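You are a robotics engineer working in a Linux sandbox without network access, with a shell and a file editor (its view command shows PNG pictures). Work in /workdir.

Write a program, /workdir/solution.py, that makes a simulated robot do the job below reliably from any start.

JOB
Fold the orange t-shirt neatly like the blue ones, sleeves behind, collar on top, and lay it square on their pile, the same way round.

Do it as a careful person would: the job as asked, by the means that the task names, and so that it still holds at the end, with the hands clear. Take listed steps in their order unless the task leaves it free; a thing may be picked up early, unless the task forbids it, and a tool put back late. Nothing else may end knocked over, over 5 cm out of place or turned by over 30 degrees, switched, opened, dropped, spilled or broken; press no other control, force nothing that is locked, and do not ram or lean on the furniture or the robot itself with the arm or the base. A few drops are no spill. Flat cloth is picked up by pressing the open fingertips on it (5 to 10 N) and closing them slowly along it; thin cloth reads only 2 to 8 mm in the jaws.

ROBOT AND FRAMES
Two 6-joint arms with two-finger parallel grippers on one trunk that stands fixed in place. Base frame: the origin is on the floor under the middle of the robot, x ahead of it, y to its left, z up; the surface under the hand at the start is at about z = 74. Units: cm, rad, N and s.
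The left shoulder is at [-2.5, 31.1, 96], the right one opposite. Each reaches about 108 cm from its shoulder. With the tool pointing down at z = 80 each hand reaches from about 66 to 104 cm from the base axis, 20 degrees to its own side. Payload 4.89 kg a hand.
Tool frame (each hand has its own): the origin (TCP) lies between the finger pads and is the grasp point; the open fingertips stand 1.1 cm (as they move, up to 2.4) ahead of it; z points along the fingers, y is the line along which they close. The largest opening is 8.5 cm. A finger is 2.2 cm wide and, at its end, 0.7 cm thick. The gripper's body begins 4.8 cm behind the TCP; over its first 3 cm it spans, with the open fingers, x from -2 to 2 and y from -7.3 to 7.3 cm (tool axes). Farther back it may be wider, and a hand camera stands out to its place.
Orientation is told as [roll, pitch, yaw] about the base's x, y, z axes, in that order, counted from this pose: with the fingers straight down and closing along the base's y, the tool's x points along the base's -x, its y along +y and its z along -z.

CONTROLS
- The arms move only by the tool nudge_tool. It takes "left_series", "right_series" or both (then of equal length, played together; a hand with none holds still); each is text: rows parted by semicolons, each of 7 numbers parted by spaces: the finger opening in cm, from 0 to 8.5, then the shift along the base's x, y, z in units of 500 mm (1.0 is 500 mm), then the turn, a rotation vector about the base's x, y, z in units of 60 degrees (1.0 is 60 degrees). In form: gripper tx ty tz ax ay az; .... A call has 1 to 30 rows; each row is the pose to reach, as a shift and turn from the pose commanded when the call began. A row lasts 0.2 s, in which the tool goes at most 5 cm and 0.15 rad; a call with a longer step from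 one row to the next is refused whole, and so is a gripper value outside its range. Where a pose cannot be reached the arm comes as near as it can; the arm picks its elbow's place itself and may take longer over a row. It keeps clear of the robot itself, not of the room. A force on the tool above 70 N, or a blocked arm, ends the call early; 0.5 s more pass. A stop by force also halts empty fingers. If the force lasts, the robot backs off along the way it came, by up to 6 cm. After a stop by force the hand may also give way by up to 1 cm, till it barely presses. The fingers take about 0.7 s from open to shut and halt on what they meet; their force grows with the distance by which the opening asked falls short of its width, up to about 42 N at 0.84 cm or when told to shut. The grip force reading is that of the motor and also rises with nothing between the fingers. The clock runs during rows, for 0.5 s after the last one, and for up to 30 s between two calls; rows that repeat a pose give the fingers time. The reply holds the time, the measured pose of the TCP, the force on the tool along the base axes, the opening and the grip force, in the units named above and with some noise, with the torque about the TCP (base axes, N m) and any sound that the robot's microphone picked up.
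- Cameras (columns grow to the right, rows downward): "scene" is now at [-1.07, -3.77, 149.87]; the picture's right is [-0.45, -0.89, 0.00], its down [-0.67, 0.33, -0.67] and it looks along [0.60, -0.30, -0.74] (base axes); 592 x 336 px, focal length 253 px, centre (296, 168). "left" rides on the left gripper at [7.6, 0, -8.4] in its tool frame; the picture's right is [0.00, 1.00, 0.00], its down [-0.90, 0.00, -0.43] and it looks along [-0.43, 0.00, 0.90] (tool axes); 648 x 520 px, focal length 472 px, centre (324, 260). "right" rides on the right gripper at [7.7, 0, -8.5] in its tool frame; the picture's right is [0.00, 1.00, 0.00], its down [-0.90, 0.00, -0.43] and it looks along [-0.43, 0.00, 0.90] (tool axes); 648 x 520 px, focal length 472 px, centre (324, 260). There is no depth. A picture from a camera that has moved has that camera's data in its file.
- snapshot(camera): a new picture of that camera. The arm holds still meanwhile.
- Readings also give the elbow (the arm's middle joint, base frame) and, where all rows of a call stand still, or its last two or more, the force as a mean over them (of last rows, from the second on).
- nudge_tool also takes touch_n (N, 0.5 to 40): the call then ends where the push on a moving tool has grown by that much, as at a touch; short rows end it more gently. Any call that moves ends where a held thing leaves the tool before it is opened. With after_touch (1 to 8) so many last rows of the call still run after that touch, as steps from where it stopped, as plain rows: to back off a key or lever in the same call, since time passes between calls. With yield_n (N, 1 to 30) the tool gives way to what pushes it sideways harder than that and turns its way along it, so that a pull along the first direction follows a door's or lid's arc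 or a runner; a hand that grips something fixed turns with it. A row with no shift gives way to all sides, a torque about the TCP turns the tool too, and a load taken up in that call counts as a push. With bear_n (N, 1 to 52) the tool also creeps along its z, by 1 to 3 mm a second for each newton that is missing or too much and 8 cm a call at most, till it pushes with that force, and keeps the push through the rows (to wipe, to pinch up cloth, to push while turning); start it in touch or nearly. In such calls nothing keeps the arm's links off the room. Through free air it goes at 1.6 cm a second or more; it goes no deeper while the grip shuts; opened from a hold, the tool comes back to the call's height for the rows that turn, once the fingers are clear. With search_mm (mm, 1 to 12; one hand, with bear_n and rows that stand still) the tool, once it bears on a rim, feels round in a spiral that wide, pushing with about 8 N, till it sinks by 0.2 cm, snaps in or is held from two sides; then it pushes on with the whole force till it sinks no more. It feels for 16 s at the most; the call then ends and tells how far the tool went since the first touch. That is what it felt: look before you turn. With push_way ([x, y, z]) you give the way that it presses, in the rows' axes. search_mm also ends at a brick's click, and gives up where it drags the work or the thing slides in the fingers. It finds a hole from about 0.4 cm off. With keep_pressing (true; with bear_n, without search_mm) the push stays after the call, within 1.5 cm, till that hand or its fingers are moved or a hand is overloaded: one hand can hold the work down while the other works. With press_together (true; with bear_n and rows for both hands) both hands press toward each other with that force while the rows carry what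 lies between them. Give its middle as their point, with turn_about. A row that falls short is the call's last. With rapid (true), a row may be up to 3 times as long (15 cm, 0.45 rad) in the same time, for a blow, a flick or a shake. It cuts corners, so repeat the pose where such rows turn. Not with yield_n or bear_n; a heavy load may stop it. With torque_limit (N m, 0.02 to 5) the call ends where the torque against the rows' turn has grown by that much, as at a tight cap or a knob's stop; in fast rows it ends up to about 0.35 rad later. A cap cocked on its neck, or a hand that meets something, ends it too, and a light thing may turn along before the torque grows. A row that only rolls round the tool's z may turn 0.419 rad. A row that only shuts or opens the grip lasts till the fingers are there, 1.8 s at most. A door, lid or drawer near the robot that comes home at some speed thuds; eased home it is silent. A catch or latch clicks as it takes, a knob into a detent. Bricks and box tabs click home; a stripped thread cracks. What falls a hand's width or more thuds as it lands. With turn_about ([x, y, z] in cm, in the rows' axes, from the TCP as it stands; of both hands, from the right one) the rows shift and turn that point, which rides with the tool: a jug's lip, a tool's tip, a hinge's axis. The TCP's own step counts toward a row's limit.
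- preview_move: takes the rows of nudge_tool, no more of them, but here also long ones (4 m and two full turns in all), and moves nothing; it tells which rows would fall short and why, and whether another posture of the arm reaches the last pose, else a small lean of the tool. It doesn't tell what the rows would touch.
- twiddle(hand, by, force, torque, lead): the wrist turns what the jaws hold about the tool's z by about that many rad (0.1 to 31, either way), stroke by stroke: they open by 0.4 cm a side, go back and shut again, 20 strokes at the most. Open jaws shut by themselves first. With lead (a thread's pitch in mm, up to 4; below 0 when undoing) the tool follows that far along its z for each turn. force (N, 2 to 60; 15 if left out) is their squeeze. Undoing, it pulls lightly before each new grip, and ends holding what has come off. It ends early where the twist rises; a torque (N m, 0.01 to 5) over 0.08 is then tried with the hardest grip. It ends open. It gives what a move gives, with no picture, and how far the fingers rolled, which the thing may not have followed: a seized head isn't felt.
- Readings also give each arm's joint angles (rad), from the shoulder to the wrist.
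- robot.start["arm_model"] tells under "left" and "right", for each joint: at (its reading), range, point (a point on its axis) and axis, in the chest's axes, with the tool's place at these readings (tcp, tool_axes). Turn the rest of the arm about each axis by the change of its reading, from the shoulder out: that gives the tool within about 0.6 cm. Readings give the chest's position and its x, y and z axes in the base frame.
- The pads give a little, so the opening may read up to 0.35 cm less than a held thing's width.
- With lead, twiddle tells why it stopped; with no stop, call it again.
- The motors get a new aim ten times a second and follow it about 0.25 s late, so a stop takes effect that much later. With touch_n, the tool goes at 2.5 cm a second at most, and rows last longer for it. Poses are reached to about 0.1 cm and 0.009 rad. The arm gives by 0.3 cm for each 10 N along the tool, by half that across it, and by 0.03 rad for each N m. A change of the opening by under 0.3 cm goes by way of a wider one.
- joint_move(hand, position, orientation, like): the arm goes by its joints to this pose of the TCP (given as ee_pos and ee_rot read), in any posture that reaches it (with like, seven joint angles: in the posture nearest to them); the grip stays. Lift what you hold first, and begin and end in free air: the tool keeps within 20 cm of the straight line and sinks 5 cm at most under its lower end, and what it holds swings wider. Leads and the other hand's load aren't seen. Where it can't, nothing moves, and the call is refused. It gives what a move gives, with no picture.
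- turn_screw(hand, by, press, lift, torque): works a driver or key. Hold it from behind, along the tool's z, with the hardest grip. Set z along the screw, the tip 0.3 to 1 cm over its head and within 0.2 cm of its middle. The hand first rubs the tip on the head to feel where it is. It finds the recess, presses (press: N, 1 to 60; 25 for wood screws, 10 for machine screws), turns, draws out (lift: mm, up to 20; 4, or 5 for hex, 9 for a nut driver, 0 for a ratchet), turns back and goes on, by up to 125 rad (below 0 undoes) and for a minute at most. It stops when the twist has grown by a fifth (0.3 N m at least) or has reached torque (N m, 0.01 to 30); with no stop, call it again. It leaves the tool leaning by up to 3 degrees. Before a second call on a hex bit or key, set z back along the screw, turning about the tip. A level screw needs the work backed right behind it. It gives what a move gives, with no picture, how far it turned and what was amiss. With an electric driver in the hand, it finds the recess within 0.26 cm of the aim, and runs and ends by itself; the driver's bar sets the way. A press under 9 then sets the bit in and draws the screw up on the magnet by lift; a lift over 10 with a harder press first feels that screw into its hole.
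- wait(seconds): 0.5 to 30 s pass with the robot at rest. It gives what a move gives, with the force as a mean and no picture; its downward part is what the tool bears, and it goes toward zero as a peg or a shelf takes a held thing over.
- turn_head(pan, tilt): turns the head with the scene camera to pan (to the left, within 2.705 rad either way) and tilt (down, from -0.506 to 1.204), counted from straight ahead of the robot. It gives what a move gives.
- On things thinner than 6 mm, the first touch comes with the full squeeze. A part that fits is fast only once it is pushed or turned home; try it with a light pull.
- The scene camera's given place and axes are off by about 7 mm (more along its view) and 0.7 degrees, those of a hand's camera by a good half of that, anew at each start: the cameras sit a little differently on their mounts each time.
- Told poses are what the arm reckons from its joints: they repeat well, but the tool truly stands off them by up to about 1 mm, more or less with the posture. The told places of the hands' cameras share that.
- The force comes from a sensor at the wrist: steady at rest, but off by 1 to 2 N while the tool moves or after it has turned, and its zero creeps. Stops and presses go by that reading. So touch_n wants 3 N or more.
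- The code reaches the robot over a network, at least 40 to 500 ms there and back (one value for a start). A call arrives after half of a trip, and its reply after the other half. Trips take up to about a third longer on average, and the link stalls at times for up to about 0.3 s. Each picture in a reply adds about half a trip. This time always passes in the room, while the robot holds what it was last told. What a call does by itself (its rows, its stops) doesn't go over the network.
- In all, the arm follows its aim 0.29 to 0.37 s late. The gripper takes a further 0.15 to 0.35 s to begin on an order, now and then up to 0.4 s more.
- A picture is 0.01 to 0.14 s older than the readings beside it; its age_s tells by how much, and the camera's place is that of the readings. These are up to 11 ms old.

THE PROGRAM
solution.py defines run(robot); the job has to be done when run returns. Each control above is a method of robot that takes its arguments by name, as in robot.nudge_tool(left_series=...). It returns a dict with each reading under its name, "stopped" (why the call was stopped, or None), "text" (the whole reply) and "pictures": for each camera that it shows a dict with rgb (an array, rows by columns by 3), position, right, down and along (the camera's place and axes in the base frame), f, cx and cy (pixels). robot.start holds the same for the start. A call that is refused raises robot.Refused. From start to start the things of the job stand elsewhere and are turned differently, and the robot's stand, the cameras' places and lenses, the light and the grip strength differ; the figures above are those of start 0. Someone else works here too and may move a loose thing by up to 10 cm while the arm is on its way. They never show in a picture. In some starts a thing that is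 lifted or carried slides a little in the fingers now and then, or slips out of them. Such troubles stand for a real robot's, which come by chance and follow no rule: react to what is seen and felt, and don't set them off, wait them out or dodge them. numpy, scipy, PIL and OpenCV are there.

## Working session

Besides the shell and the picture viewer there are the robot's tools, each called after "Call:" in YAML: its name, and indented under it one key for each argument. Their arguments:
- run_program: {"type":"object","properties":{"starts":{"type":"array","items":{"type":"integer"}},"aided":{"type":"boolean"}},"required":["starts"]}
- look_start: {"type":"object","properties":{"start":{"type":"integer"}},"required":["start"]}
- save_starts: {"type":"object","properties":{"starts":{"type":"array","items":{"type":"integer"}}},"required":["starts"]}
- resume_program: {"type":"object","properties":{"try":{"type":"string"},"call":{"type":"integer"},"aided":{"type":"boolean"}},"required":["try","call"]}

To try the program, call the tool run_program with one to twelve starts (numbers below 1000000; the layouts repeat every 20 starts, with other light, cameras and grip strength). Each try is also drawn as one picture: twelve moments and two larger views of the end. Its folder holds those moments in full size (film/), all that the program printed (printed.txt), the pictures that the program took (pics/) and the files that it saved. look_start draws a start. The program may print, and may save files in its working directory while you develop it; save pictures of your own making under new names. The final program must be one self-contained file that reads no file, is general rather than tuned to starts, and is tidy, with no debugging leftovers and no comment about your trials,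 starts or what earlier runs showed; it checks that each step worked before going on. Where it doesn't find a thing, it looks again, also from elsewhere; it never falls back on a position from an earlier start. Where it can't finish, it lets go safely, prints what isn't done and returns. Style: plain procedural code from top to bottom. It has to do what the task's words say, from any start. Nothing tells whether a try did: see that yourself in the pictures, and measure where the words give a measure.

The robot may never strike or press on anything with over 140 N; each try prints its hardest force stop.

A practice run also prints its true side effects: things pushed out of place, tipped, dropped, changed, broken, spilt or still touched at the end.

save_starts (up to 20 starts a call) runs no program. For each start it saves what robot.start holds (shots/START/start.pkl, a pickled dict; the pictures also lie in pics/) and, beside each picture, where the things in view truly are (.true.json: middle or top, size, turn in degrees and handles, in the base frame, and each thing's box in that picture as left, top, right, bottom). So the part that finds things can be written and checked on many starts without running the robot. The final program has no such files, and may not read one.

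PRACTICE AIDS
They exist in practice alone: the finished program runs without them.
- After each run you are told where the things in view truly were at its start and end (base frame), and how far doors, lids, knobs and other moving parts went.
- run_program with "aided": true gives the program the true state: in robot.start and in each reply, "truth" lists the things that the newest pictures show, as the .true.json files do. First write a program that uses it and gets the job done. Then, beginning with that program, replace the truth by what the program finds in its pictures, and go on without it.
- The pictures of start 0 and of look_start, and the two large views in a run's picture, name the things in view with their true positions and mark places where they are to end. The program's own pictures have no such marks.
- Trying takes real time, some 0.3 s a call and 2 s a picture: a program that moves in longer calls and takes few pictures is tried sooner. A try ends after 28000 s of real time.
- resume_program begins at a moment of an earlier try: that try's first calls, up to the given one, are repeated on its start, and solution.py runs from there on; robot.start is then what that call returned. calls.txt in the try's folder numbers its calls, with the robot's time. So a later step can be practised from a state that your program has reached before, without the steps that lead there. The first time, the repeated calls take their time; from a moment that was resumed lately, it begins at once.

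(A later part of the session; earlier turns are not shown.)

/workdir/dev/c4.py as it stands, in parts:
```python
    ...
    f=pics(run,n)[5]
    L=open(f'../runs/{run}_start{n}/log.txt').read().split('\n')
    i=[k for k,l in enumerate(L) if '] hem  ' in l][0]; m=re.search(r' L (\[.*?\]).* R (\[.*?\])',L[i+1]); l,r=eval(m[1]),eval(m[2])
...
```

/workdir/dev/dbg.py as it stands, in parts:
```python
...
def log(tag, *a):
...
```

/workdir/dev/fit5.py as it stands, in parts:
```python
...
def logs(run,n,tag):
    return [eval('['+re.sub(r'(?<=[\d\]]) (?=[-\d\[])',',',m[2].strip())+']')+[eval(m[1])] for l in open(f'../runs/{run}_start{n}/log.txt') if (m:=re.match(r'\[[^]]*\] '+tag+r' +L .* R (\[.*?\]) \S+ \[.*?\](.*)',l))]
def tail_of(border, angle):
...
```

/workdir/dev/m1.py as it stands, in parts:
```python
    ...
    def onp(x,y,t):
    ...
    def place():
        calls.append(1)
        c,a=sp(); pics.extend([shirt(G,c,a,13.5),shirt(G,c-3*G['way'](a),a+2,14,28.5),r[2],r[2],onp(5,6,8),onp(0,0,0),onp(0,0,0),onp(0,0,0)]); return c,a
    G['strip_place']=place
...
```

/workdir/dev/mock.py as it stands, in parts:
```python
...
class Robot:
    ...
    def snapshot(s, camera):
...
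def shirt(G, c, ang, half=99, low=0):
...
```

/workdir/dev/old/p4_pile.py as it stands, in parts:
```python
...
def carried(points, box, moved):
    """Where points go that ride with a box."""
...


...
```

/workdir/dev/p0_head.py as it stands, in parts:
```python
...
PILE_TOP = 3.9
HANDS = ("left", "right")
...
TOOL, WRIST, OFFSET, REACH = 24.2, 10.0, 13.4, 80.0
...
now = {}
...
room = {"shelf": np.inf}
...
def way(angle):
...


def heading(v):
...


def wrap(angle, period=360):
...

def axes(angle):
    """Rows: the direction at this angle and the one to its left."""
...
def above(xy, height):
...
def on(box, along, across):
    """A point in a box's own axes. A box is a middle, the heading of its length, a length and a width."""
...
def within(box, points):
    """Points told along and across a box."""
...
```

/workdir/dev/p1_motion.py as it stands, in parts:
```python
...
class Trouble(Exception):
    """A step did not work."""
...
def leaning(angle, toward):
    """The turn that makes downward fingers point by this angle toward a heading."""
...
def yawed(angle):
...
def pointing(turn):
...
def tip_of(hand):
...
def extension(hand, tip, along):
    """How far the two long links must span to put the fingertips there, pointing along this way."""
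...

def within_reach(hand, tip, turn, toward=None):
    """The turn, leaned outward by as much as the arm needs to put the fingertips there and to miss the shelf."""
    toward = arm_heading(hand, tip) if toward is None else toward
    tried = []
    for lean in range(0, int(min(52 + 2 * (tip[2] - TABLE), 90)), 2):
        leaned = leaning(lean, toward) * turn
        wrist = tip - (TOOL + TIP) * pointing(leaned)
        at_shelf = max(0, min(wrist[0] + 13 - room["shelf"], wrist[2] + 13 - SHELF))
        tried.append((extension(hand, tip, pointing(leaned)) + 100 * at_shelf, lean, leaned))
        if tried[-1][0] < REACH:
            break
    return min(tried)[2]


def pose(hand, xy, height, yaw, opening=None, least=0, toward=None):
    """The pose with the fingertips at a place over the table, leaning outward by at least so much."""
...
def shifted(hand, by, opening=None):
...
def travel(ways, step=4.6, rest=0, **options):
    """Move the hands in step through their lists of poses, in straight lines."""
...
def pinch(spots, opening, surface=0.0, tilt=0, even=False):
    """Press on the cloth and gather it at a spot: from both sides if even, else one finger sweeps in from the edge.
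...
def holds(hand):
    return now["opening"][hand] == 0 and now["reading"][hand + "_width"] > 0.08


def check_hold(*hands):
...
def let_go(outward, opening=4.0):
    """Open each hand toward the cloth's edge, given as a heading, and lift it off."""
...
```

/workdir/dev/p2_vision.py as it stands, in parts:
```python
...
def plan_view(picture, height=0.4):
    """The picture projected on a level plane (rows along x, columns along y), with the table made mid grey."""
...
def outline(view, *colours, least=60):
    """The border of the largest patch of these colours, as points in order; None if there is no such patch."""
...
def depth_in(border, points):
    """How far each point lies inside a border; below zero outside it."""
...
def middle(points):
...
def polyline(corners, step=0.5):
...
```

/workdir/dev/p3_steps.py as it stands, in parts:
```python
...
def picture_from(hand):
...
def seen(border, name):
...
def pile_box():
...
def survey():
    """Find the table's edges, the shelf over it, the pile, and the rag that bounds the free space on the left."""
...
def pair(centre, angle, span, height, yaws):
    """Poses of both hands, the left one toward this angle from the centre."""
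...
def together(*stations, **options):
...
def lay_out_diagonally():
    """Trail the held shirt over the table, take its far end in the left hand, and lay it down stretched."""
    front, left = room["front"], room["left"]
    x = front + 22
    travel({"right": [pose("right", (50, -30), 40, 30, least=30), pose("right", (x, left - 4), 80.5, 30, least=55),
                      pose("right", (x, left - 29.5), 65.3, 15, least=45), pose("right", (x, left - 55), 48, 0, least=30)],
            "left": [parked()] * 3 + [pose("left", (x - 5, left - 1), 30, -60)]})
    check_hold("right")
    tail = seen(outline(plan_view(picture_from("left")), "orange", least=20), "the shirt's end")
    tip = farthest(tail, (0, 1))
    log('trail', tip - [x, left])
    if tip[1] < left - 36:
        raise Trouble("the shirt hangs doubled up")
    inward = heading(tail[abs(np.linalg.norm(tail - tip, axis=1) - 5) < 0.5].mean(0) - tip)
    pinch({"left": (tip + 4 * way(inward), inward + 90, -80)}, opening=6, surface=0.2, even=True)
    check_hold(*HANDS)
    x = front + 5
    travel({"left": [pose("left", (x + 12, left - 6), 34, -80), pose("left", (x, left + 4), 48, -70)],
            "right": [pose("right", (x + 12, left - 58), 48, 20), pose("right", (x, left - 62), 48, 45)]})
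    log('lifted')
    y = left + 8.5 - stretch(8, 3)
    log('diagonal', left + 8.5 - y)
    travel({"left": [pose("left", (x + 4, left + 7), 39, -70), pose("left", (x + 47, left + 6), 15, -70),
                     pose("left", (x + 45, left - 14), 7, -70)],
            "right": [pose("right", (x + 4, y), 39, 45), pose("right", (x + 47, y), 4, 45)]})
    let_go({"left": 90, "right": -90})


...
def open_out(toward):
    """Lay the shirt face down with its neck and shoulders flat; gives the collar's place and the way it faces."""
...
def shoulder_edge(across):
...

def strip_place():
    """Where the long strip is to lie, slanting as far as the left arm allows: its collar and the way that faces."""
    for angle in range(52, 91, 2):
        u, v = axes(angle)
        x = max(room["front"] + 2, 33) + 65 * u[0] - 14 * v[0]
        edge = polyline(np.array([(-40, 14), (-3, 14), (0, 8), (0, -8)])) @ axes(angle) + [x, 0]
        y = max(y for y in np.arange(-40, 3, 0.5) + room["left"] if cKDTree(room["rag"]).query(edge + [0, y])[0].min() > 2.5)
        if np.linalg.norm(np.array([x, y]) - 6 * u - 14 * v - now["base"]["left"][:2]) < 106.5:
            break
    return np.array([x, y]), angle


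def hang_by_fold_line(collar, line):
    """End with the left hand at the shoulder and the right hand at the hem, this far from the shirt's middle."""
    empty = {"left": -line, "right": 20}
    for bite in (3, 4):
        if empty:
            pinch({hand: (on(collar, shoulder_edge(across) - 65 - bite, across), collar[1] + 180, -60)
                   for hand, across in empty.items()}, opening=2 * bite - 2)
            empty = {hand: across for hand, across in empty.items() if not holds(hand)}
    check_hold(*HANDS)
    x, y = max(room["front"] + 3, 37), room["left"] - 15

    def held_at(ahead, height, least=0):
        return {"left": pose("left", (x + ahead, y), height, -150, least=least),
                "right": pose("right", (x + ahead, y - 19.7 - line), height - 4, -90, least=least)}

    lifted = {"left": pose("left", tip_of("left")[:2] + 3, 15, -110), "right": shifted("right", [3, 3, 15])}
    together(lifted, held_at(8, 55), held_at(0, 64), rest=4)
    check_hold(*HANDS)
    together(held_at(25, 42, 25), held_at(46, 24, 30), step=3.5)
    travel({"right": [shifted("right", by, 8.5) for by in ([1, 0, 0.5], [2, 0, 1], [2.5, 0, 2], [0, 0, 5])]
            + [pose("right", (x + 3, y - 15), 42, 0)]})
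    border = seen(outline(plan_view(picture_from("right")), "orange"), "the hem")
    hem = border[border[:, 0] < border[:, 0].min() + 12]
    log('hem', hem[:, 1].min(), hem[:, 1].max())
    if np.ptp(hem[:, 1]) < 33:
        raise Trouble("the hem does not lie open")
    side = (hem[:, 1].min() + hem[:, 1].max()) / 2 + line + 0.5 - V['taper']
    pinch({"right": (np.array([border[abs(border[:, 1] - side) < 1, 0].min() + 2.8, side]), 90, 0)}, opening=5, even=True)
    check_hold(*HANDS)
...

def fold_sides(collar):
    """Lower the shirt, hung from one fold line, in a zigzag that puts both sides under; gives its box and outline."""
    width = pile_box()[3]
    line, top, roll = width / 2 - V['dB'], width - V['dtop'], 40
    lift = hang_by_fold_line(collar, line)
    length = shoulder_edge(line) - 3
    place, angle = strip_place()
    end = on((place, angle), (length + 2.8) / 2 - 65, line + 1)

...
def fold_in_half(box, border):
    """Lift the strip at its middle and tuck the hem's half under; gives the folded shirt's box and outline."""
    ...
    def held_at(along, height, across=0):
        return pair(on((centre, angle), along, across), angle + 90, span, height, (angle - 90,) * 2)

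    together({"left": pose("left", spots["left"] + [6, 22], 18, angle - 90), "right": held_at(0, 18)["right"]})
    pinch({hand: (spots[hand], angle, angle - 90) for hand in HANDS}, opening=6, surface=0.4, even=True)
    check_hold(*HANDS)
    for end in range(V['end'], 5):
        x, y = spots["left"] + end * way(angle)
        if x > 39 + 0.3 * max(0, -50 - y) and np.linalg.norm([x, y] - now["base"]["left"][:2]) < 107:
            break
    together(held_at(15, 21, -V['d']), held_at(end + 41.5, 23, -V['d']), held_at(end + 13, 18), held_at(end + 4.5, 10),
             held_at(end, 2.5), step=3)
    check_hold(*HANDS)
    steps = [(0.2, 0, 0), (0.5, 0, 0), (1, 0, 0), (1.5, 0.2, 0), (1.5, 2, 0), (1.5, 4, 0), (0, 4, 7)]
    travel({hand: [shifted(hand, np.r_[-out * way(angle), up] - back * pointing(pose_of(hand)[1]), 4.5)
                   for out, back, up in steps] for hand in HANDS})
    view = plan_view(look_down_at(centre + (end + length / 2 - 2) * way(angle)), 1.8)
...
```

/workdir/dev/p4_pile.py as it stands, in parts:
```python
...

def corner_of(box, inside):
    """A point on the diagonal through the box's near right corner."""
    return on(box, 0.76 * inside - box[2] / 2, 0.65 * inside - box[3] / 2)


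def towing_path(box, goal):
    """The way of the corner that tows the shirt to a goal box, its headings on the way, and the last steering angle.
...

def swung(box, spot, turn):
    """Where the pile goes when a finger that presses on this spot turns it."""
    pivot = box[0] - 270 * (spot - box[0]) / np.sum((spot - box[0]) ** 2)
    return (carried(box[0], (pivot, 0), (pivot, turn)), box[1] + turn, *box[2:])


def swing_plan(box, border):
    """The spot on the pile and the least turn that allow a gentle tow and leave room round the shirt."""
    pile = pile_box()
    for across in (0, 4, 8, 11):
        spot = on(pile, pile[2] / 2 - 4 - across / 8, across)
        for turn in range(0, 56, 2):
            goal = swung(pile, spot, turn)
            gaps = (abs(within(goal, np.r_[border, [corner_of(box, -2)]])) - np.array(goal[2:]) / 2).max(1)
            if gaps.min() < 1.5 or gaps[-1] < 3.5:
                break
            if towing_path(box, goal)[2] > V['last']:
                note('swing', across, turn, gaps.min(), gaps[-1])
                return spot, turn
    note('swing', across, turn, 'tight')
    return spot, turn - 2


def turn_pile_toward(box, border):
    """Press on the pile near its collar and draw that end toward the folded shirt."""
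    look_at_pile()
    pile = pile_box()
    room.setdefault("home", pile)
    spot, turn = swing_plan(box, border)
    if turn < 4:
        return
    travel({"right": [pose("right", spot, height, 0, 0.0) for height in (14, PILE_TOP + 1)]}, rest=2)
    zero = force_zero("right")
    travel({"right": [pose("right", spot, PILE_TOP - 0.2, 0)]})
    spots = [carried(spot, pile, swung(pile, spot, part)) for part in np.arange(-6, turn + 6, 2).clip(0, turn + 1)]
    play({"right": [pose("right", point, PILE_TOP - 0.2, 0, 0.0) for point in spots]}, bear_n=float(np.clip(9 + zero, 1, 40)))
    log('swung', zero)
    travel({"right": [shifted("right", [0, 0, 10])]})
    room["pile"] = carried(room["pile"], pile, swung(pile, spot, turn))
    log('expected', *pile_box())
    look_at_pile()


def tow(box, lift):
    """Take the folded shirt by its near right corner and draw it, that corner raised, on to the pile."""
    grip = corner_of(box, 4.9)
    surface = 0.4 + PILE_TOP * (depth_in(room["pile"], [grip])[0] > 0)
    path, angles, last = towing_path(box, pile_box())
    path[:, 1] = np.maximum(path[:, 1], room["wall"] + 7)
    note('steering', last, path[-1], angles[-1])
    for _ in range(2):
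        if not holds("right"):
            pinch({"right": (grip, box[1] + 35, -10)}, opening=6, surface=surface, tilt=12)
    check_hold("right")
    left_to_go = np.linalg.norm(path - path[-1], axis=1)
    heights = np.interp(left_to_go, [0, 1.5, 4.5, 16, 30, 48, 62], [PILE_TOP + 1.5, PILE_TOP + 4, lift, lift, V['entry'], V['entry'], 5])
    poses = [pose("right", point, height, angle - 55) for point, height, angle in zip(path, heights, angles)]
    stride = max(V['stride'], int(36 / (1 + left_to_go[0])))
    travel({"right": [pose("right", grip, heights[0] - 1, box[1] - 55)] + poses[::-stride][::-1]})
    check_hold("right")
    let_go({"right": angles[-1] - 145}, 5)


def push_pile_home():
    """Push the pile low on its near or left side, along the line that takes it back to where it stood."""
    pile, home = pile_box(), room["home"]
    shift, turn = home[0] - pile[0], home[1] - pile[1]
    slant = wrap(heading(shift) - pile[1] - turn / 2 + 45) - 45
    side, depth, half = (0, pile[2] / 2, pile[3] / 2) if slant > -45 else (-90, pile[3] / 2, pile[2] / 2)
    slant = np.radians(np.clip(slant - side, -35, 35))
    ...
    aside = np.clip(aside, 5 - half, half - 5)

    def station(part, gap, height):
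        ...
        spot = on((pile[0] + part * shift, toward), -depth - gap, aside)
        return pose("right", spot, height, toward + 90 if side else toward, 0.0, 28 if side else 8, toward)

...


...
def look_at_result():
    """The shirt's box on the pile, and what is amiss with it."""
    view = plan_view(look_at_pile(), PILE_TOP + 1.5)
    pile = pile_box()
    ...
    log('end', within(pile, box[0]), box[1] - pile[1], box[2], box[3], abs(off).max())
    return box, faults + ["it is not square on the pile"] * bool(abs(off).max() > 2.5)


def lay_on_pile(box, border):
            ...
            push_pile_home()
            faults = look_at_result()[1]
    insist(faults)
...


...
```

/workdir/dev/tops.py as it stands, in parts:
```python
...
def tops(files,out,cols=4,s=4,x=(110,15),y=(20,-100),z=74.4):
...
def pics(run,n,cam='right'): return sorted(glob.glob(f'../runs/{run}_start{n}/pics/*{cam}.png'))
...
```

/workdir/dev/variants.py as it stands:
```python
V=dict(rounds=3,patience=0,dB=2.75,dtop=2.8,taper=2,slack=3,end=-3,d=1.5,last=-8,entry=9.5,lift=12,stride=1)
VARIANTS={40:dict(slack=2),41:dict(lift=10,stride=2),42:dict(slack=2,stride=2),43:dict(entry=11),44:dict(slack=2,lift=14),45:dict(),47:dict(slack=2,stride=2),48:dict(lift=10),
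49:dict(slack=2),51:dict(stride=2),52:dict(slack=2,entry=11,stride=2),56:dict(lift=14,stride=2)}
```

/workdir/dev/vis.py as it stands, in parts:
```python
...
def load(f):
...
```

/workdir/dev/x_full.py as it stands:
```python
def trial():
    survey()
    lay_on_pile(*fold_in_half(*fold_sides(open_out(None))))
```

View /tmp/a.png

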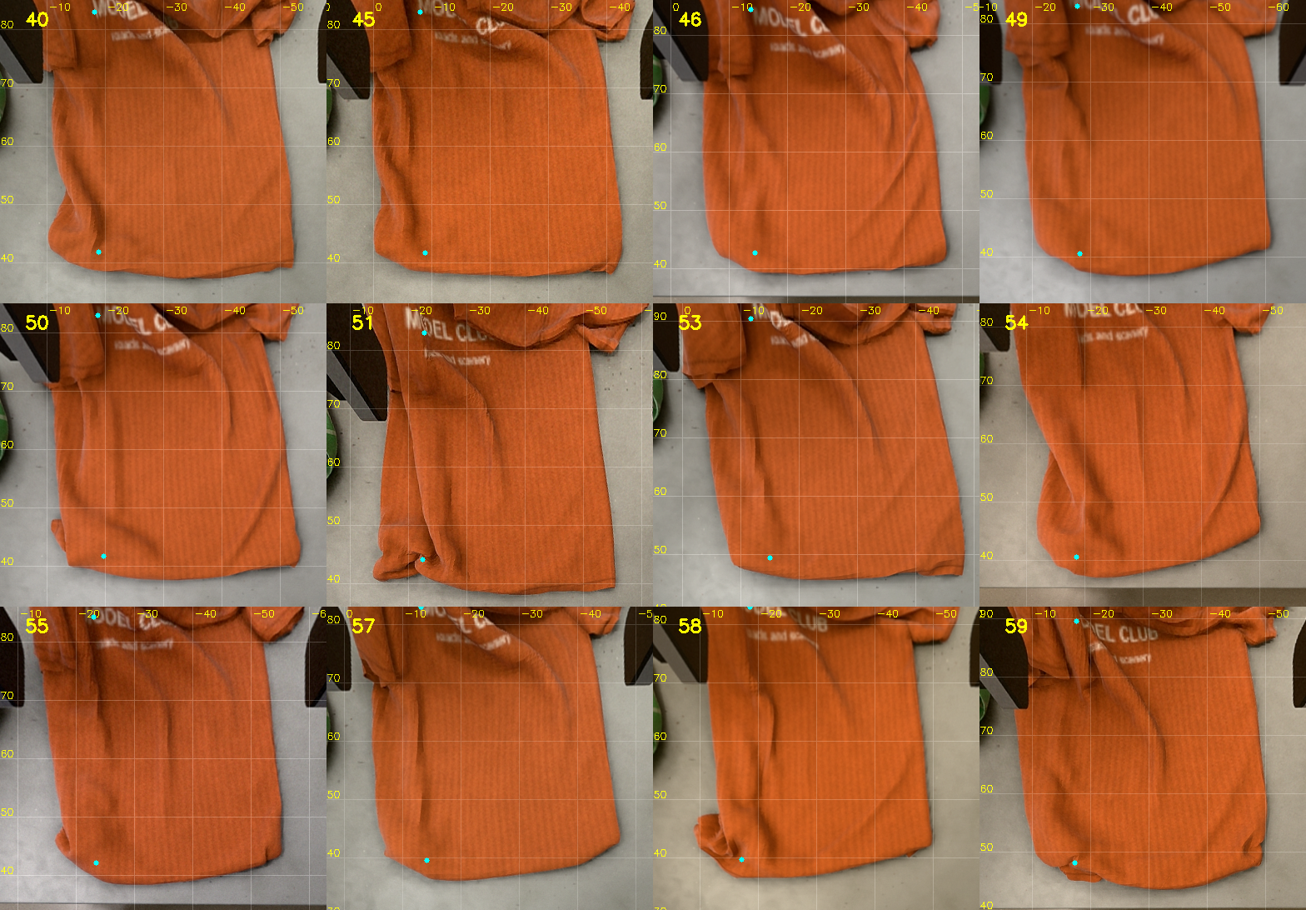

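```bash
cd /workdir/dev; tail -n 18 ../runs/019_start45/log.txt | cut -c1-420 | grep -v '\^\|File'; cat > g3.py <<'E'
from tops import *
import pickle
exec(''.join(open(f).read() for f in ('variants.py','p0_head.py','p1_motion.py','p2_vision.py','p3_steps.py','p4_pile.py')))
R=pickle.load(open('rooms.pkl','rb')); print(type(R), list(R[0].keys()) if isinstance(R[0],dict) else R[0])
tops([pics('019',n)[6] for n in (45,51)],'/tmp/a.png',2,4,(135,15),(45,-125))
E
python3 g3.py
```

```text
Traceback (most recent call last):
<run_path>.Trouble: the right hand fell short

[ 1984 194.3] trouble        L [40.0, 24.0, 106.0] 8.51 [0.1, 0.6, -0.4] R [27.1, -59.1, 80.7] 0.00 [-2.7, -0.9, -0.3]
<class 'dict'> ['rag', 'pile', 'front', 'wall', 'left', 'shelf']
```

View /tmp/a.png

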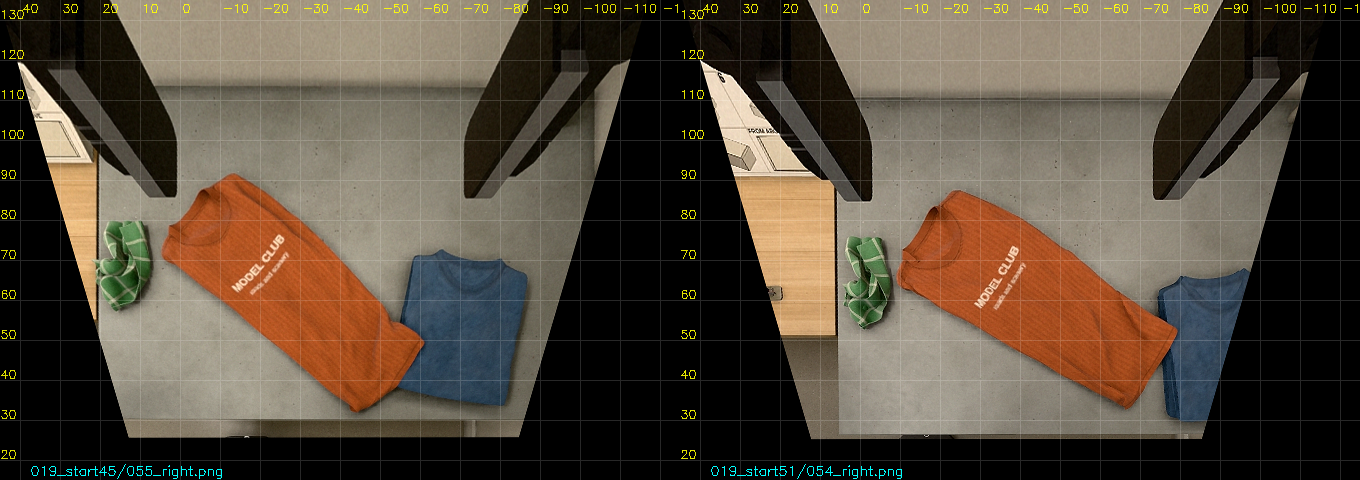

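```bash
cd /workdir/dev; cat > g3.py <<'E'
from tops import *
import pickle,re
exec(''.join(open(f).read() for f in ('variants.py','p0_head.py','p1_motion.py','p2_vision.py','p3_steps.py','p4_pile.py')))
R=pickle.load(open('rooms.pkl','rb'))
now['base']={'left': np.array([6., 42, 96]), 'right': np.array([6., -42, 96])}
def logs(run,n,tag):
    return [eval('['+re.sub(r'(?<=[\d\]]) (?=[-\d\[])',',',m[2].strip())+']')+[eval(m[1])] for l in open(f'../runs/{run}_start{n}/log.txt') if (m:=re.match(r'\[[^]]*\] '+tag+r' +L .* R (\[.*?\]) \S+ \[.*?\](.*)',l))]
for n in (40,41,43,45,47,51,52,56):
    room.update(R[n%20]); c=strip_place(); p=logs('019',n,'package')[0]; print(n,c[1],within(c,np.array(p[0])).round(1),round(p[1]-c[1],1))
def place(E,A=52):
    for slant in range(A-E, 91):
        angle=max(slant,A)
        u, v = axes(angle)
        x = max(room["front"] + 2, 33) + 65 * u[0] - 14 * v[0]+angle-slant
        edge = polyline(np.array([(-40, 14), (-3, 14), (0, 8), (0, -8)])) @ axes(angle) + [x, 0]
        y = max(y for y in np.arange(-40, 3, 0.5) + room["left"] if cKDTree(room["rag"]).query(edge + [0, y])[0].min() > 2.5)
        if np.linalg.norm(np.array([x, y]) - 6 * u - 14 * v - now["base"]["left"][:2]) < 106.5 and x<97:
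            break
    return np.array([x, y]), angle, angle-slant
note=lambda *a:None
for n in range(20):
    room.update(R[n]); o=[]
    for E,A in ((0,52),(9,52),(12,48)):
        c,a,e=place(E,A); box=(on((c,a),-23,-1),a+1,36,28); b=polyline(np.array([on(box,*s) for s in ((18,14),(18,-14),(-18,-14),(-18,14),(18,14))]))
        spot,t=swing_plan(box,b); pile=pile_box(); g=swung(pile,spot,t); gaps=(abs(within(g,b))-np.array(g[2:])/2).max(1).min()
        o.append('%3d +%2d (%3.0f,%3.0f) ac %2.0f turn %2d last %3.0f gap %4.1f'%(a,e,*c,within(pile,spot)[1],t,towing_path(box,g)[2],gaps))
    print('%2d F%2.0f'%(n,room['front']),' | '.join(o))
E
python3 g3.py
```

```text
40 58 [-22.7   0.7] -1.0
41 52 [-26.9  -1.9] -3.1
43 52 [-28.8  -0.8] 2.4
45 52 [-25.3   1.1] -0.3
47 52 [-24.   1.] 0.9
51 60 [-24.    0.3] 1.8
52 56 [-29.7   1.6] 3.6
56 52 [-23.7  -1.6] 5.2
 0 F31  58 + 0 ( 80,-12) ac  0 turn 18 last  -5 gap 10.3 |  58 + 0 ( 80,-12) ac  0 turn 18 last  -5 gap 10.3 |  58 + 0 ( 80,-12) ac  0 turn 18 last  -5 gap 10.3
 1 F32  52 + 0 ( 85, -6) ac -0 turn 20 last  -3 gap  9.9 |  52 + 0 ( 85, -6) ac -0 turn 20 last  -3 gap  9.9 |  51 + 0 ( 86, -6) ac -0 turn 20 last  -3 gap 10.6
 2 F35  60 + 0 ( 82,-10) ac  0 turn 30 last  -7 gap  4.8 |  60 + 0 ( 82,-10) ac  0 turn 30 last  -7 gap  4.8 |  60 + 0 ( 82,-10) ac  0 turn 30 last  -7 gap  4.8
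 3 F26  52 + 0 ( 84, -4) ac  0 turn 24 last  -8 gap 11.0 |  52 + 2 ( 86, -4) ac  0 turn 22 last  -8 gap 12.0 |  48 + 0 ( 87, -5) ac  0 turn 24 last  -7 gap 11.7
 4 F21  52 + 0 ( 84, -3) ac  0 turn  6 last  -7 gap 16.1 |  52 + 7 ( 91,  4) ac  0 turn  2 last  -7 gap 23.6 |  48 + 5 ( 92,  4) ac  0 turn  4 last  -7 gap 23.2
 5 F31  52 + 0 ( 84, -2) ac  8 turn 28 last  -6 gap  4.7 |  52 + 5 ( 89, -0) ac  0 turn 28 last  -4 gap  4.6 |  48 + 2 ( 89, -1) ac  0 turn 30 last  -4 gap  3.6
 6 F36  57 + 0 ( 85, -5) ac  0 turn 38 last  -3 gap  3.4 |  57 + 0 ( 85, -5) ac  0 turn 38 last  -3 gap  3.4 |  57 + 0 ( 85, -5) ac  0 turn 38 last  -3 gap  3.4
 7 F30  52 + 0 ( 84, -6) ac  0 turn 34 last  -3 gap  6.2 |  52 + 2 ( 86, -5) ac  0 turn 32 last  -4 gap  7.5 |  49 + 0 ( 86, -5) ac  0 turn 32 last  -8 gap  7.2
 8 F21  52 + 0 ( 84, -2) ac  0 turn 20 last  -7 gap 16.6 |  52 + 7 ( 91,  4) ac  0 turn 16 last  -7 gap 23.4 |  48 + 5 ( 92,  4) ac  0 turn 18 last  -7 gap 23.1
 9 F34  67 + 0 ( 74,-18) ac  0 turn 44 last  -5 gap  5.0 |  67 + 0 ( 74,-18) ac  0 turn 44 last  -5 gap  5.0 |  67 + 0 ( 74,-18) ac  0 turn 44 last  -5 gap  5.0
10 F26  55 + 0 ( 82,-10) ac -0 turn 28 last  -2 gap  4.9 |  55 + 0 ( 82,-10) ac -0 turn 28 last  -2 gap  4.9 |  55 + 0 ( 82,-10) ac -0 turn 28 last  -2 gap  4.9
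11 F28  60 + 0 ( 78,-15) ac -0 turn 16 last  -6 gap  9.0 |  60 + 0 ( 78,-15) ac -0 turn 16 last  -6 gap  9.0 |  60 + 0 ( 78,-15) ac -0 turn 16 last  -6 gap  9.0
12 F31  56 + 0 ( 81,-11) ac -0 turn 24 last  -4 gap  9.0 |  56 + 0 ( 81,-11) ac -0 turn 24 last  -4 gap  9.0 |  56 + 0 ( 81,-11) ac -0 turn 24 last  -4 gap  9.0
13 F40  62 + 0 ( 85, -4) ac  0 turn 28 last  -7 gap  2.8 |  62 + 0 ( 85, -4) ac  0 turn 28 last  -7 gap  2.8 |  62 + 0 ( 85, -4) ac  0 turn 28 last  -7 gap  2.8
14 F36  61 + 0 ( 82, -9) ac  0 turn 20 last  -7 gap  6.3 |  61 + 0 ( 82, -9) ac  0 turn 20 last  -7 gap  6.3 |  61 + 0 ( 82, -9) ac  0 turn 20 last  -7 gap  6.3
15 F36  66 + 0 ( 77,-14) ac -0 turn 34 last  -6 gap  3.4 |  66 + 0 ( 77,-14) ac -0 turn 34 last  -6 gap  3.4 |  66 + 0 ( 77,-14) ac -0 turn 34 last  -6 gap  3.4
16 F26  52 + 0 ( 84, -5) ac  0 turn 26 last  -4 gap 11.8 |  52 + 2 ( 86, -5) ac  0 turn 24 last  -5 gap 12.8 |  49 + 0 ( 86, -6) ac  0 turn 26 last  -4 gap 12.3
17 F25  52 + 0 ( 84, -4) ac  0 turn 28 last  -6 gap  8.1 |  52 + 3 ( 87, -4) ac  0 turn 26 last  -4 gap 10.0 |  48 + 2 ( 89, -2) ac  0 turn 26 last  -7 gap 11.3
18 F26  55 + 0 ( 82,-11) ac  0 turn 16 last  -4 gap  8.8 |  55 + 0 ( 82,-11) ac  0 turn 16 last  -4 gap  8.8 |  55 + 0 ( 82,-11) ac  0 turn 16 last  -4 gap  8.8
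19 F40  65 + 0 ( 82, -9) ac  0 turn 24 last  -8 gap  2.5 |  65 + 0 ( 82, -9) ac  0 turn 24 last  -8 gap  2.5 |  65 + 0 ( 82, -9) ac  0 turn 24 last  -8 gap  2.5
```

```bash
cd /workdir/dev; mkdir -p old19; cp p*.py variants.py old19/; python3 - <<'E'
import re
def sub(f,a,b):
    s=open(f).read(); assert s.count(a)==1,(f,a,s.count(a)); open(f,'w').write(s.replace(a,b))
sub('p1_motion.py','now["reading"][hand + "_width"] > 0.08','0.08 < now["reading"][hand + "_width"] < 3')
sub('p3_steps.py','    x = front + 5\n','    x = front + np.clip(108 - from_left_arm((front + 25, left - 42)), 0, 5)\n')
sub('p1_motion.py','def within_reach(','def from_left_arm(xy):\n    return np.linalg.norm(xy - now["base"]["left"][:2])\n\n\ndef within_reach(')
s=open('p3_steps.py').read()
a=s.index('def strip_place'); b=s.index('def fold_sides')
s=s[:a]+'''def strip_place():
    """Where the long strip is to lie, as far out and aslant as the left arm allows: its collar and the way that faces."""
    for angle, out in [(52, out) for out in range(5, 0, -1)] + [(angle, 0) for angle in range(52, 91)]:
        u, v = axes(angle)
        x = max(room["front"] + 2, 33) + 65 * u[0] - 14 * v[0] + out
        edge = polyline(np.array([(-40, 14), (-3, 14), (0, 8), (0, -8)])) @ axes(angle) + [x, 0]
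        y = max(y for y in np.arange(-40, -3, 0.5) + room["left"] if cKDTree(room["rag"]).query(edge + [0, y])[0].min() > 2.5)
        if from_left_arm(np.array([x, y]) - 6 * u - 14 * v) < 106.5:
            break
    return np.array([x, y]), angle


def take_shoulders(collar, line):
    """Pinch the shoulders, the left hand this far from the middle, and try the hold with a short lift."""
    empty = {"left": -line, "right": 20}
    for bite, aside in ((V['bite'], 0), (4, -0.6), (4.5, 0.4)):
        if empty:
            pinch({hand: (on(collar, shoulder_edge(across) - 65 - bite, across + aside), collar[1] + 180, -60)
                   for hand, across in empty.items()}, opening=2 * bite - 2)
            travel({hand: [shifted(hand, [0.7, 0.7, 3.5])] for hand in empty}, touch_n=25)
            log('tried')
            empty = {hand: across for hand, across in empty.items() if not holds(hand)}
    check_hold(*HANDS)


def hang_by_fold_line(collar, line):
    """End with the left hand at the shoulder and the right hand at the hem, this far from the shirt's middle."""
    take_shoulders(collar, line)
    x, y = max(room["front"] + 3, 37), room["left"] - 15

    def held_at(ahead, height, least=0):
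        return {"left": pose("left", (x + ahead, y), height, -150, least=least),
                "right": pose("right", (x + ahead, y - 19.7 - line), height - V['drop'], -90, least=least)}

    lifted = {"left": pose("left", tip_of("left")[:2] + 2.3, 15, -110), "right": shifted("right", [2.3, 2.3, 11.5])}
    together(lifted, held_at(8, 55), held_at(0, 68), rest=4)
    check_hold(*HANDS)
    log('hung')
    together(held_at(V['lead'], 57, 10), held_at(V['lead'] + 18, 42, 25), held_at(V['lead'] + 38, 24, 30), step=3.5)
    travel({"right": [shifted("right", by, 8.5) for by in ([1, 0, 0.5], [2, 0, 1], [2.5, 0, 2], [0, 0, 5])]
            + [pose("right", (x + 5, y - 15), 42, 0)]})
    border = seen(outline(plan_view(picture_from("right")), "orange"), "the hem")
    hem = border[border[:, 0] < border[:, 0].min() + 12, 1]
    log('hem', hem.min() - y, hem.max() - y, np.ptp(hem))
    if np.ptp(hem) < 33:
        raise Trouble("the hem does not lie open")
    side = hem.max() - 23.5 + line - V['taper'] + V['w'] * min(47 - np.ptp(hem), 9)
    pinch({"right": (np.array([border[abs(border[:, 1] - side) < 1, 0].min() + 2.8, side]), 90, 0)}, opening=5, even=True)
    check_hold(*HANDS)
    return [{"left": pose("left", (x + 40, y), 38, -150, least=30), "right": pose("right", (x + 6, y - 14), 14, 10)},
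            pair(np.array([x + 18, y - 13]), 40, 52, 42, (-50, 40))]


'''+s[b:]
s=s.replace('np.linalg.norm([x, y] - now["base"]["left"][:2]) < 107','from_left_arm((x, y)) < 107')
open('p3_steps.py','w').write(s)

s=open('p4_pile.py').read()
a=s.index('def corner_of'); b=s.index('def swung')
s=s[:a]+'''def corner_of(border, angle, span):
    """The outline's far left corner, seen along this heading, from its edges within this span of it."""
    local = border @ axes(angle).T
    return local[abs(local - local[local.sum(1).argmax()]).max(1) < span].max(0) @ axes(angle)


def towing_spot(box, border, inside):
    """A point this far inside the folded shirt's near right corner."""
    return corner_of(border, box[1] + 180, 6) + inside * way(box[1] + 40)


def towing_path(hitch, box, goal):
    """The way of the hitch that tows the shirt to a goal box, its headings on the way, and the last steering angle.

    The shirt follows its corner like a trailer whose axle lies a little beyond its middle.
    """
    diagonal = heading(within(box, hitch)) - 2.5
    axle = 1.3 * np.linalg.norm(hitch - box[0])

    def curve(first, last, length):
        steering = np.linspace(first, last, 24)
        turns = np.degrees(np.sin(np.radians(steering)) * length / 24 / axle)
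        angles = box[1] + np.cumsum(turns)
        return hitch + np.cumsum(way(angles - turns / 2 + diagonal + steering).T, 0) * length / 24, angles

    def misfit(guess):
        path, angles = curve(*guess)
        centre = carried(box[0], (hitch, box[1]), (path[-1], angles[-1]))
        return np.r_[centre - goal[0], 0.3 * (angles[-1] - goal[1]), 0.008 * guess[:2]]

    best = least_squares(misfit, [-10, -10, 1 + np.linalg.norm(goal[0] - box[0])], bounds=([-40, -40, 0], [40, 40, 200])).x
    now['steer'] = best
    return *curve(*best), best[1]


'''+s[b:]
a=s.index('def swing_plan'); b=s.index('def turn_pile_toward')
s=s[:a]+'''def swing_plan(box, border):
    """The spot on the pile and the least turn that allow a gentle tow and leave room round the shirt."""
    pile, plans = pile_box(), []
    for across in (0, 5, 10):
        spot = on(pile, pile[2] / 2 - 4 - across / 8, across)
        for turn in range(0, 56, 2):
            goal = swung(pile, spot, turn)
            gaps = (abs(within(goal, np.r_[border, [towing_spot(box, border, -2)]])) - np.array(goal[2:]) / 2).max(1)
            if turn and (gaps.min() < 1.5 or gaps[-1] < 3.5):
                break
            excess = max(0, V['last'] - towing_path(towing_spot(box, border, 3.1), box, goal)[2])
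            plans.append((excess + 1.5 * across - 0.01 * turn, tuple(spot), turn))
            if not excess:
                break
    _, spot, turn = min(plans)
    note('swing', _, within(pile, np.array(spot)), turn)
    return np.array(spot), turn


'''+s[b:]
a=s.index('def tow('); b=s.index('def push_pile_home')
s=s[:a]+'''def towed_heading(hitch, angle, tail):
    """Look down at the towed shirt's trailing corner, which lay at tail from the hitch, and tell its heading by that."""
    expected = on((hitch, angle), *tail)
    tip, turn = above(expected + [1, 4], 36), leaning(38, -100) * yawed(80)
    tip[0] = min(tip[0], 78)
    while extension("left", tip, pointing(turn)) > REACH:
        tip[1] += 1
    travel({"left": [(tip, turn, 8.5)]})
    picture = picture_from("left")
    border = outline(plan_view(picture, 2), "orange")
    found = angle
    for _ in range(0 if border is None else 3):
        found = angle + wrap(heading(corner_of(border, found, 18) - hitch) - heading(tail) - angle)
    log('watch', hitch, angle, found - angle, tail, np.linalg.norm(corner_of(border, found, 18) - hitch) - np.linalg.norm(tail))
    return found if abs(found - angle) < 12 else angle


def tow(box, border, lift):
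    """Take the folded shirt by its near right corner and draw it, that corner raised, on to the pile."""
    for inside in (4.9, 6.2):
        if not holds("right"):
            spot, hitch = towing_spot(box, border, inside), towing_spot(box, border, inside - 1.8)
            surface = 0.4 + PILE_TOP * (depth_in(room["pile"], [spot])[0] > 0)
            pinch({"right": (spot, box[1] + 35, -10)}, opening=inside + 1.1, surface=surface, tilt=12)
    check_hold("right")
    tail = within((hitch, box[1]), corner_of(border, box[1], 18))
    poses = [shifted("right", [0, 0, 4])]
    for stop in (*V['stops'], 0):
        path, angles, _ = towing_path(hitch, box, pile_box())
        note('steering', now['steer'], angles[-1] - pile_box()[1])
        path[:, 1] = np.maximum(path[:, 1], room["wall"] + 7)
        to_go = np.linalg.norm(path - path[-1], axis=1)
        if stop and to_go[0] < stop + 4:
            continue
        heights = np.interp(to_go, [0, 1.5, 4.5, 16, 30, 48, 62], [PILE_TOP + 1.5, PILE_TOP + 4, lift, lift, V['entry'], V['entry'], 5])
        leg = np.flatnonzero(to_go >= stop)[::-max(1, int(50 / (1 + to_go[0])))][::-1]
        travel({"right": poses + [pose("right", path[i], heights[i], angles[i] - 55) for i in leg]})
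        check_hold("right")
        if stop:
            angle = towed_heading(path[leg[-1]], angles[leg[-1]], tail)
            box, hitch, poses = (carried(box[0], (hitch, box[1]), (path[leg[-1]], angle)), angle), path[leg[-1]], []
    let_go({"right": angles[-1] - 145}, 5)


'''+s[b:]
s=s.replace('28 if side else 8','28 if side else 0')
s=s.replace('    return box, faults + ["it is','    return box, border, faults + ["it is').replace("tow(box, lift)\n        box, faults =","tow(box, border, lift)\n        box, border, faults =").replace('look_at_result()[1]','look_at_result()[2]').replace("The shirt's box on the pile, and","The shirt's box and outline on the pile, and")
open('p4_pile.py','w').write(s)
open('variants.py','w').write('''V=dict(rounds=3,patience=0,dB=2.0,dtop=2.3,taper=1,slack=2.5,end=-2,d=0.8,last=-8,entry=10.5,lift=12,bite=3,drop=4,w=0.6,lead=10,stops=(32,20,10))
B=dict(drop=0,w=0.35)
VARIANTS={40:dict(),42:dict(B),44:dict(bite=3.5),45:dict(B,lead=14),46:dict(lead=14),47:dict(B,bite=3.5),48:dict(lead=14),
49:dict(B),51:dict(bite=3.5),53:dict(B,bite=3.5),55:dict(),56:dict(B,lead=14)}
''')
open('x_full.py','w').write('''
def trial():
    survey()
    lay_on_pile(*fold_in_half(*fold_sides(open_out(None))))
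    note('truth', now['robot'].snapshot(camera='right').get('truth'))
''')
sub('m1.py',"r[2],r[2],onp(5,6,8),","r[2],r[2],onp(20,27,14),onp(13,16,5),onp(7,8,2),onp(5,6,8),")
sub('m1.py',"onp(0,0,0)])","onp(0,0,0),onp(0,0,0)])")
E
python3 build.py x_full.py; python3 m1.py 40 42 44 45 46 47 48 49 51 53 55 56 59 2>&1 | grep -E "REACH|rror|rouble|swing|watch|steering" | sed 's/\[ *[0-9]* *[0-9.]*\] watch */watch /' | cut -c1-170 | grep -E "REACH|rror|rouble|swing|^(40|49|53)"; cat ../shots/41/pics/*right.true.json | head -c 1500
```

```text
[40, 42, 44, 45, 46, 47, 48, 49, 51, 53, 55, 56]
40 swing -0.2 [13.5, 0.0] 18
40 steering [-23.0, -5.6, 60.2] -0.0
40 watch L [70.1, -24.2, 110.0] 8.50 R [59.8, -75.0, 84.5] 0.50 [59.8, -75.0] 39.9 18.8 [34.0, 26.1] 5.4
40 steering [-14.8, -5.4, 32.6] -0.0
40 watch L [68.2, -26.8, 110.0] 8.50 R [53.4, -85.4, 85.5] 0.50 [53.4, -85.4] 33.7 12.3 [34.0, 26.1] 2.6
40 steering [-11.2, -5.4, 20.4] -0.0
40 watch L [65.3, -30.4, 110.0] 8.50 R [47.8, -94.0, 86.0] 0.50 [47.8, -94.0] 29.9 6.4 [34.0, 26.1] 1.2
40 steering [10.8, -40.0, 10.9] 3.2
40 steering [12.2, -40.0, 8.7] 3.4
40 steering [12.2, -40.0, 8.7] 3.4
40 steering [12.2, -40.0, 8.7] 3.4
40 steering [12.2, -40.0, 8.7] 3.4
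42 swing -0.3 [13.6, 0.0] 30
44 swing -0.0 [13.8, 0.0] 4
45 swing -0.3 [13.7, 0.0] 28
46 swing -0.4 [13.7, 0.0] 38
47 swing -0.3 [14.0, 0.0] 32
48 swing -0.2 [13.7, 0.0] 18
49 swing -0.4 [13.6, 0.0] 44
49 steering [-34.2, -6.0, 53.7] -0.0
49 watch L [67.7, -27.1, 110.0] 8.50 R [62.8, -74.8, 84.5] 0.50 [62.8, -74.8] 47.2 17.0 [34.0, 26.1] 5.9
49 steering [-23.4, -5.8, 33.6] -0.0
49 watch L [67.9, -26.9, 110.0] 8.50 R [55.9, -85.3, 85.5] 0.50 [55.9, -85.3] 37.5 12.6 [34.0, 26.1] 2.5
49 steering [-16.5, -5.7, 21.0] -0.0
49 watch L [66.0, -28.8, 110.0] 8.50 R [49.9, -93.9, 86.0] 0.50 [49.9, -93.9] 31.9 6.4 [34.0, 26.1] 1.2
49 steering [8.1, -40.0, 11.1] 3.1
49 steering [11.8, -40.0, 8.7] 3.4
49 steering [11.8, -40.0, 8.7] 3.4
49 steering [11.8, -40.0, 8.7] 3.4
49 steering [11.8, -40.0, 8.7] 3.4
51 swing -0.2 [13.8, -0.0] 16
53 swing -0.3 [13.8, 0.0] 28
53 steering [-34.2, -7.8, 51.0] -0.0
53 watch L [77.4, -11.2, 110.0] 8.50 R [71.0, -57.8, 84.5] 0.50 [71.0, -57.8] 45.1 15.5 [34.0, 26.2] 5.8
53 steering [-25.2, -7.7, 34.0] -0.0
53 watch L [77.4, -12.1, 110.0] 8.50 R [63.2, -67.9, 85.4] 0.50 [63.2, -67.9] 34.4 12.1 [34.0, 26.2] 2.5
53 steering [-18.4, -7.7, 21.3] -0.0
53 watch L [75.1, -16.0, 110.0] 8.50 R [56.4, -76.0, 86.0] 0.50 [56.4, -76.0] 28.0 6.5 [34.0, 26.2] 1.1
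53 steering [4.4, -40.0, 11.3] 3.2
53 steering [11.5, -40.0, 8.5] 3.5
53 steering [11.5, -40.0, 8.5] 3.5
53 steering [11.5, -40.0, 8.5] 3.5
53 steering [11.5, -40.0, 8.5] 3.5
55 swing -0.3 [13.9, -0.0] 34
56 swing -0.2 [14.2, 0.0] 24
59 swing -0.3 [14.1, 0.0] 26
{"time_s": 0.0, "things": [{"name": "orange t-shirt", "centre": [49.5, -25.3, 78.4], "corners": [[37.9, -36.5, 74.7], [56.9, -36.2, 74.9], [58.3, -20.7, 80.1], [43.9, -15.2, 74.3]], "top_z": 88.4, "own_corners": [[40.5, -22.5, 74.4], [51.2, -23.9, 74.2], [37.2, -34.1, 75.2], [45.4, -17.1, 74.1]], "lies_open": 0.12, "neck": [58.5, -32.5, 74.4], "box": [589, 101, 648, 299]}, {"name": "folded blue t-shirt", "centre": [51.0, -82.7, 76.9], "size": [28.6, 37.2, 2.0], "yaw": -86.0, "tilt": 0, "foot_top_z": [76.0, 77.9], "box": [0, 0, 237, 397]}, {"name": "green rag", "centre": [67.7, 7.6, 76.1], "corners": [[56.8, 8.7, 76.2], [59.3, 3.7, 75.9], [78.4, 3.9, 75.7], [79.2, 11.9, 75.2]], "top_z": 81.1, "own_corners": [[68.1, 13.7, 74.2], [59.5, 10.1, 74.2], [75.1, 9.7, 76.4], [77.9, 8.9, 74.1]], "lies_open": 0.24}, {"name": "folded blue t-shirt", "centre": [52.6, -81.7, 74.9], "size": [28.6, 37.2, 2.0], "yaw": -88.0, "tilt": 0, "foot_top_z": [73.6, 76.2], "box": [171, 0, 242, 380]}]}
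```

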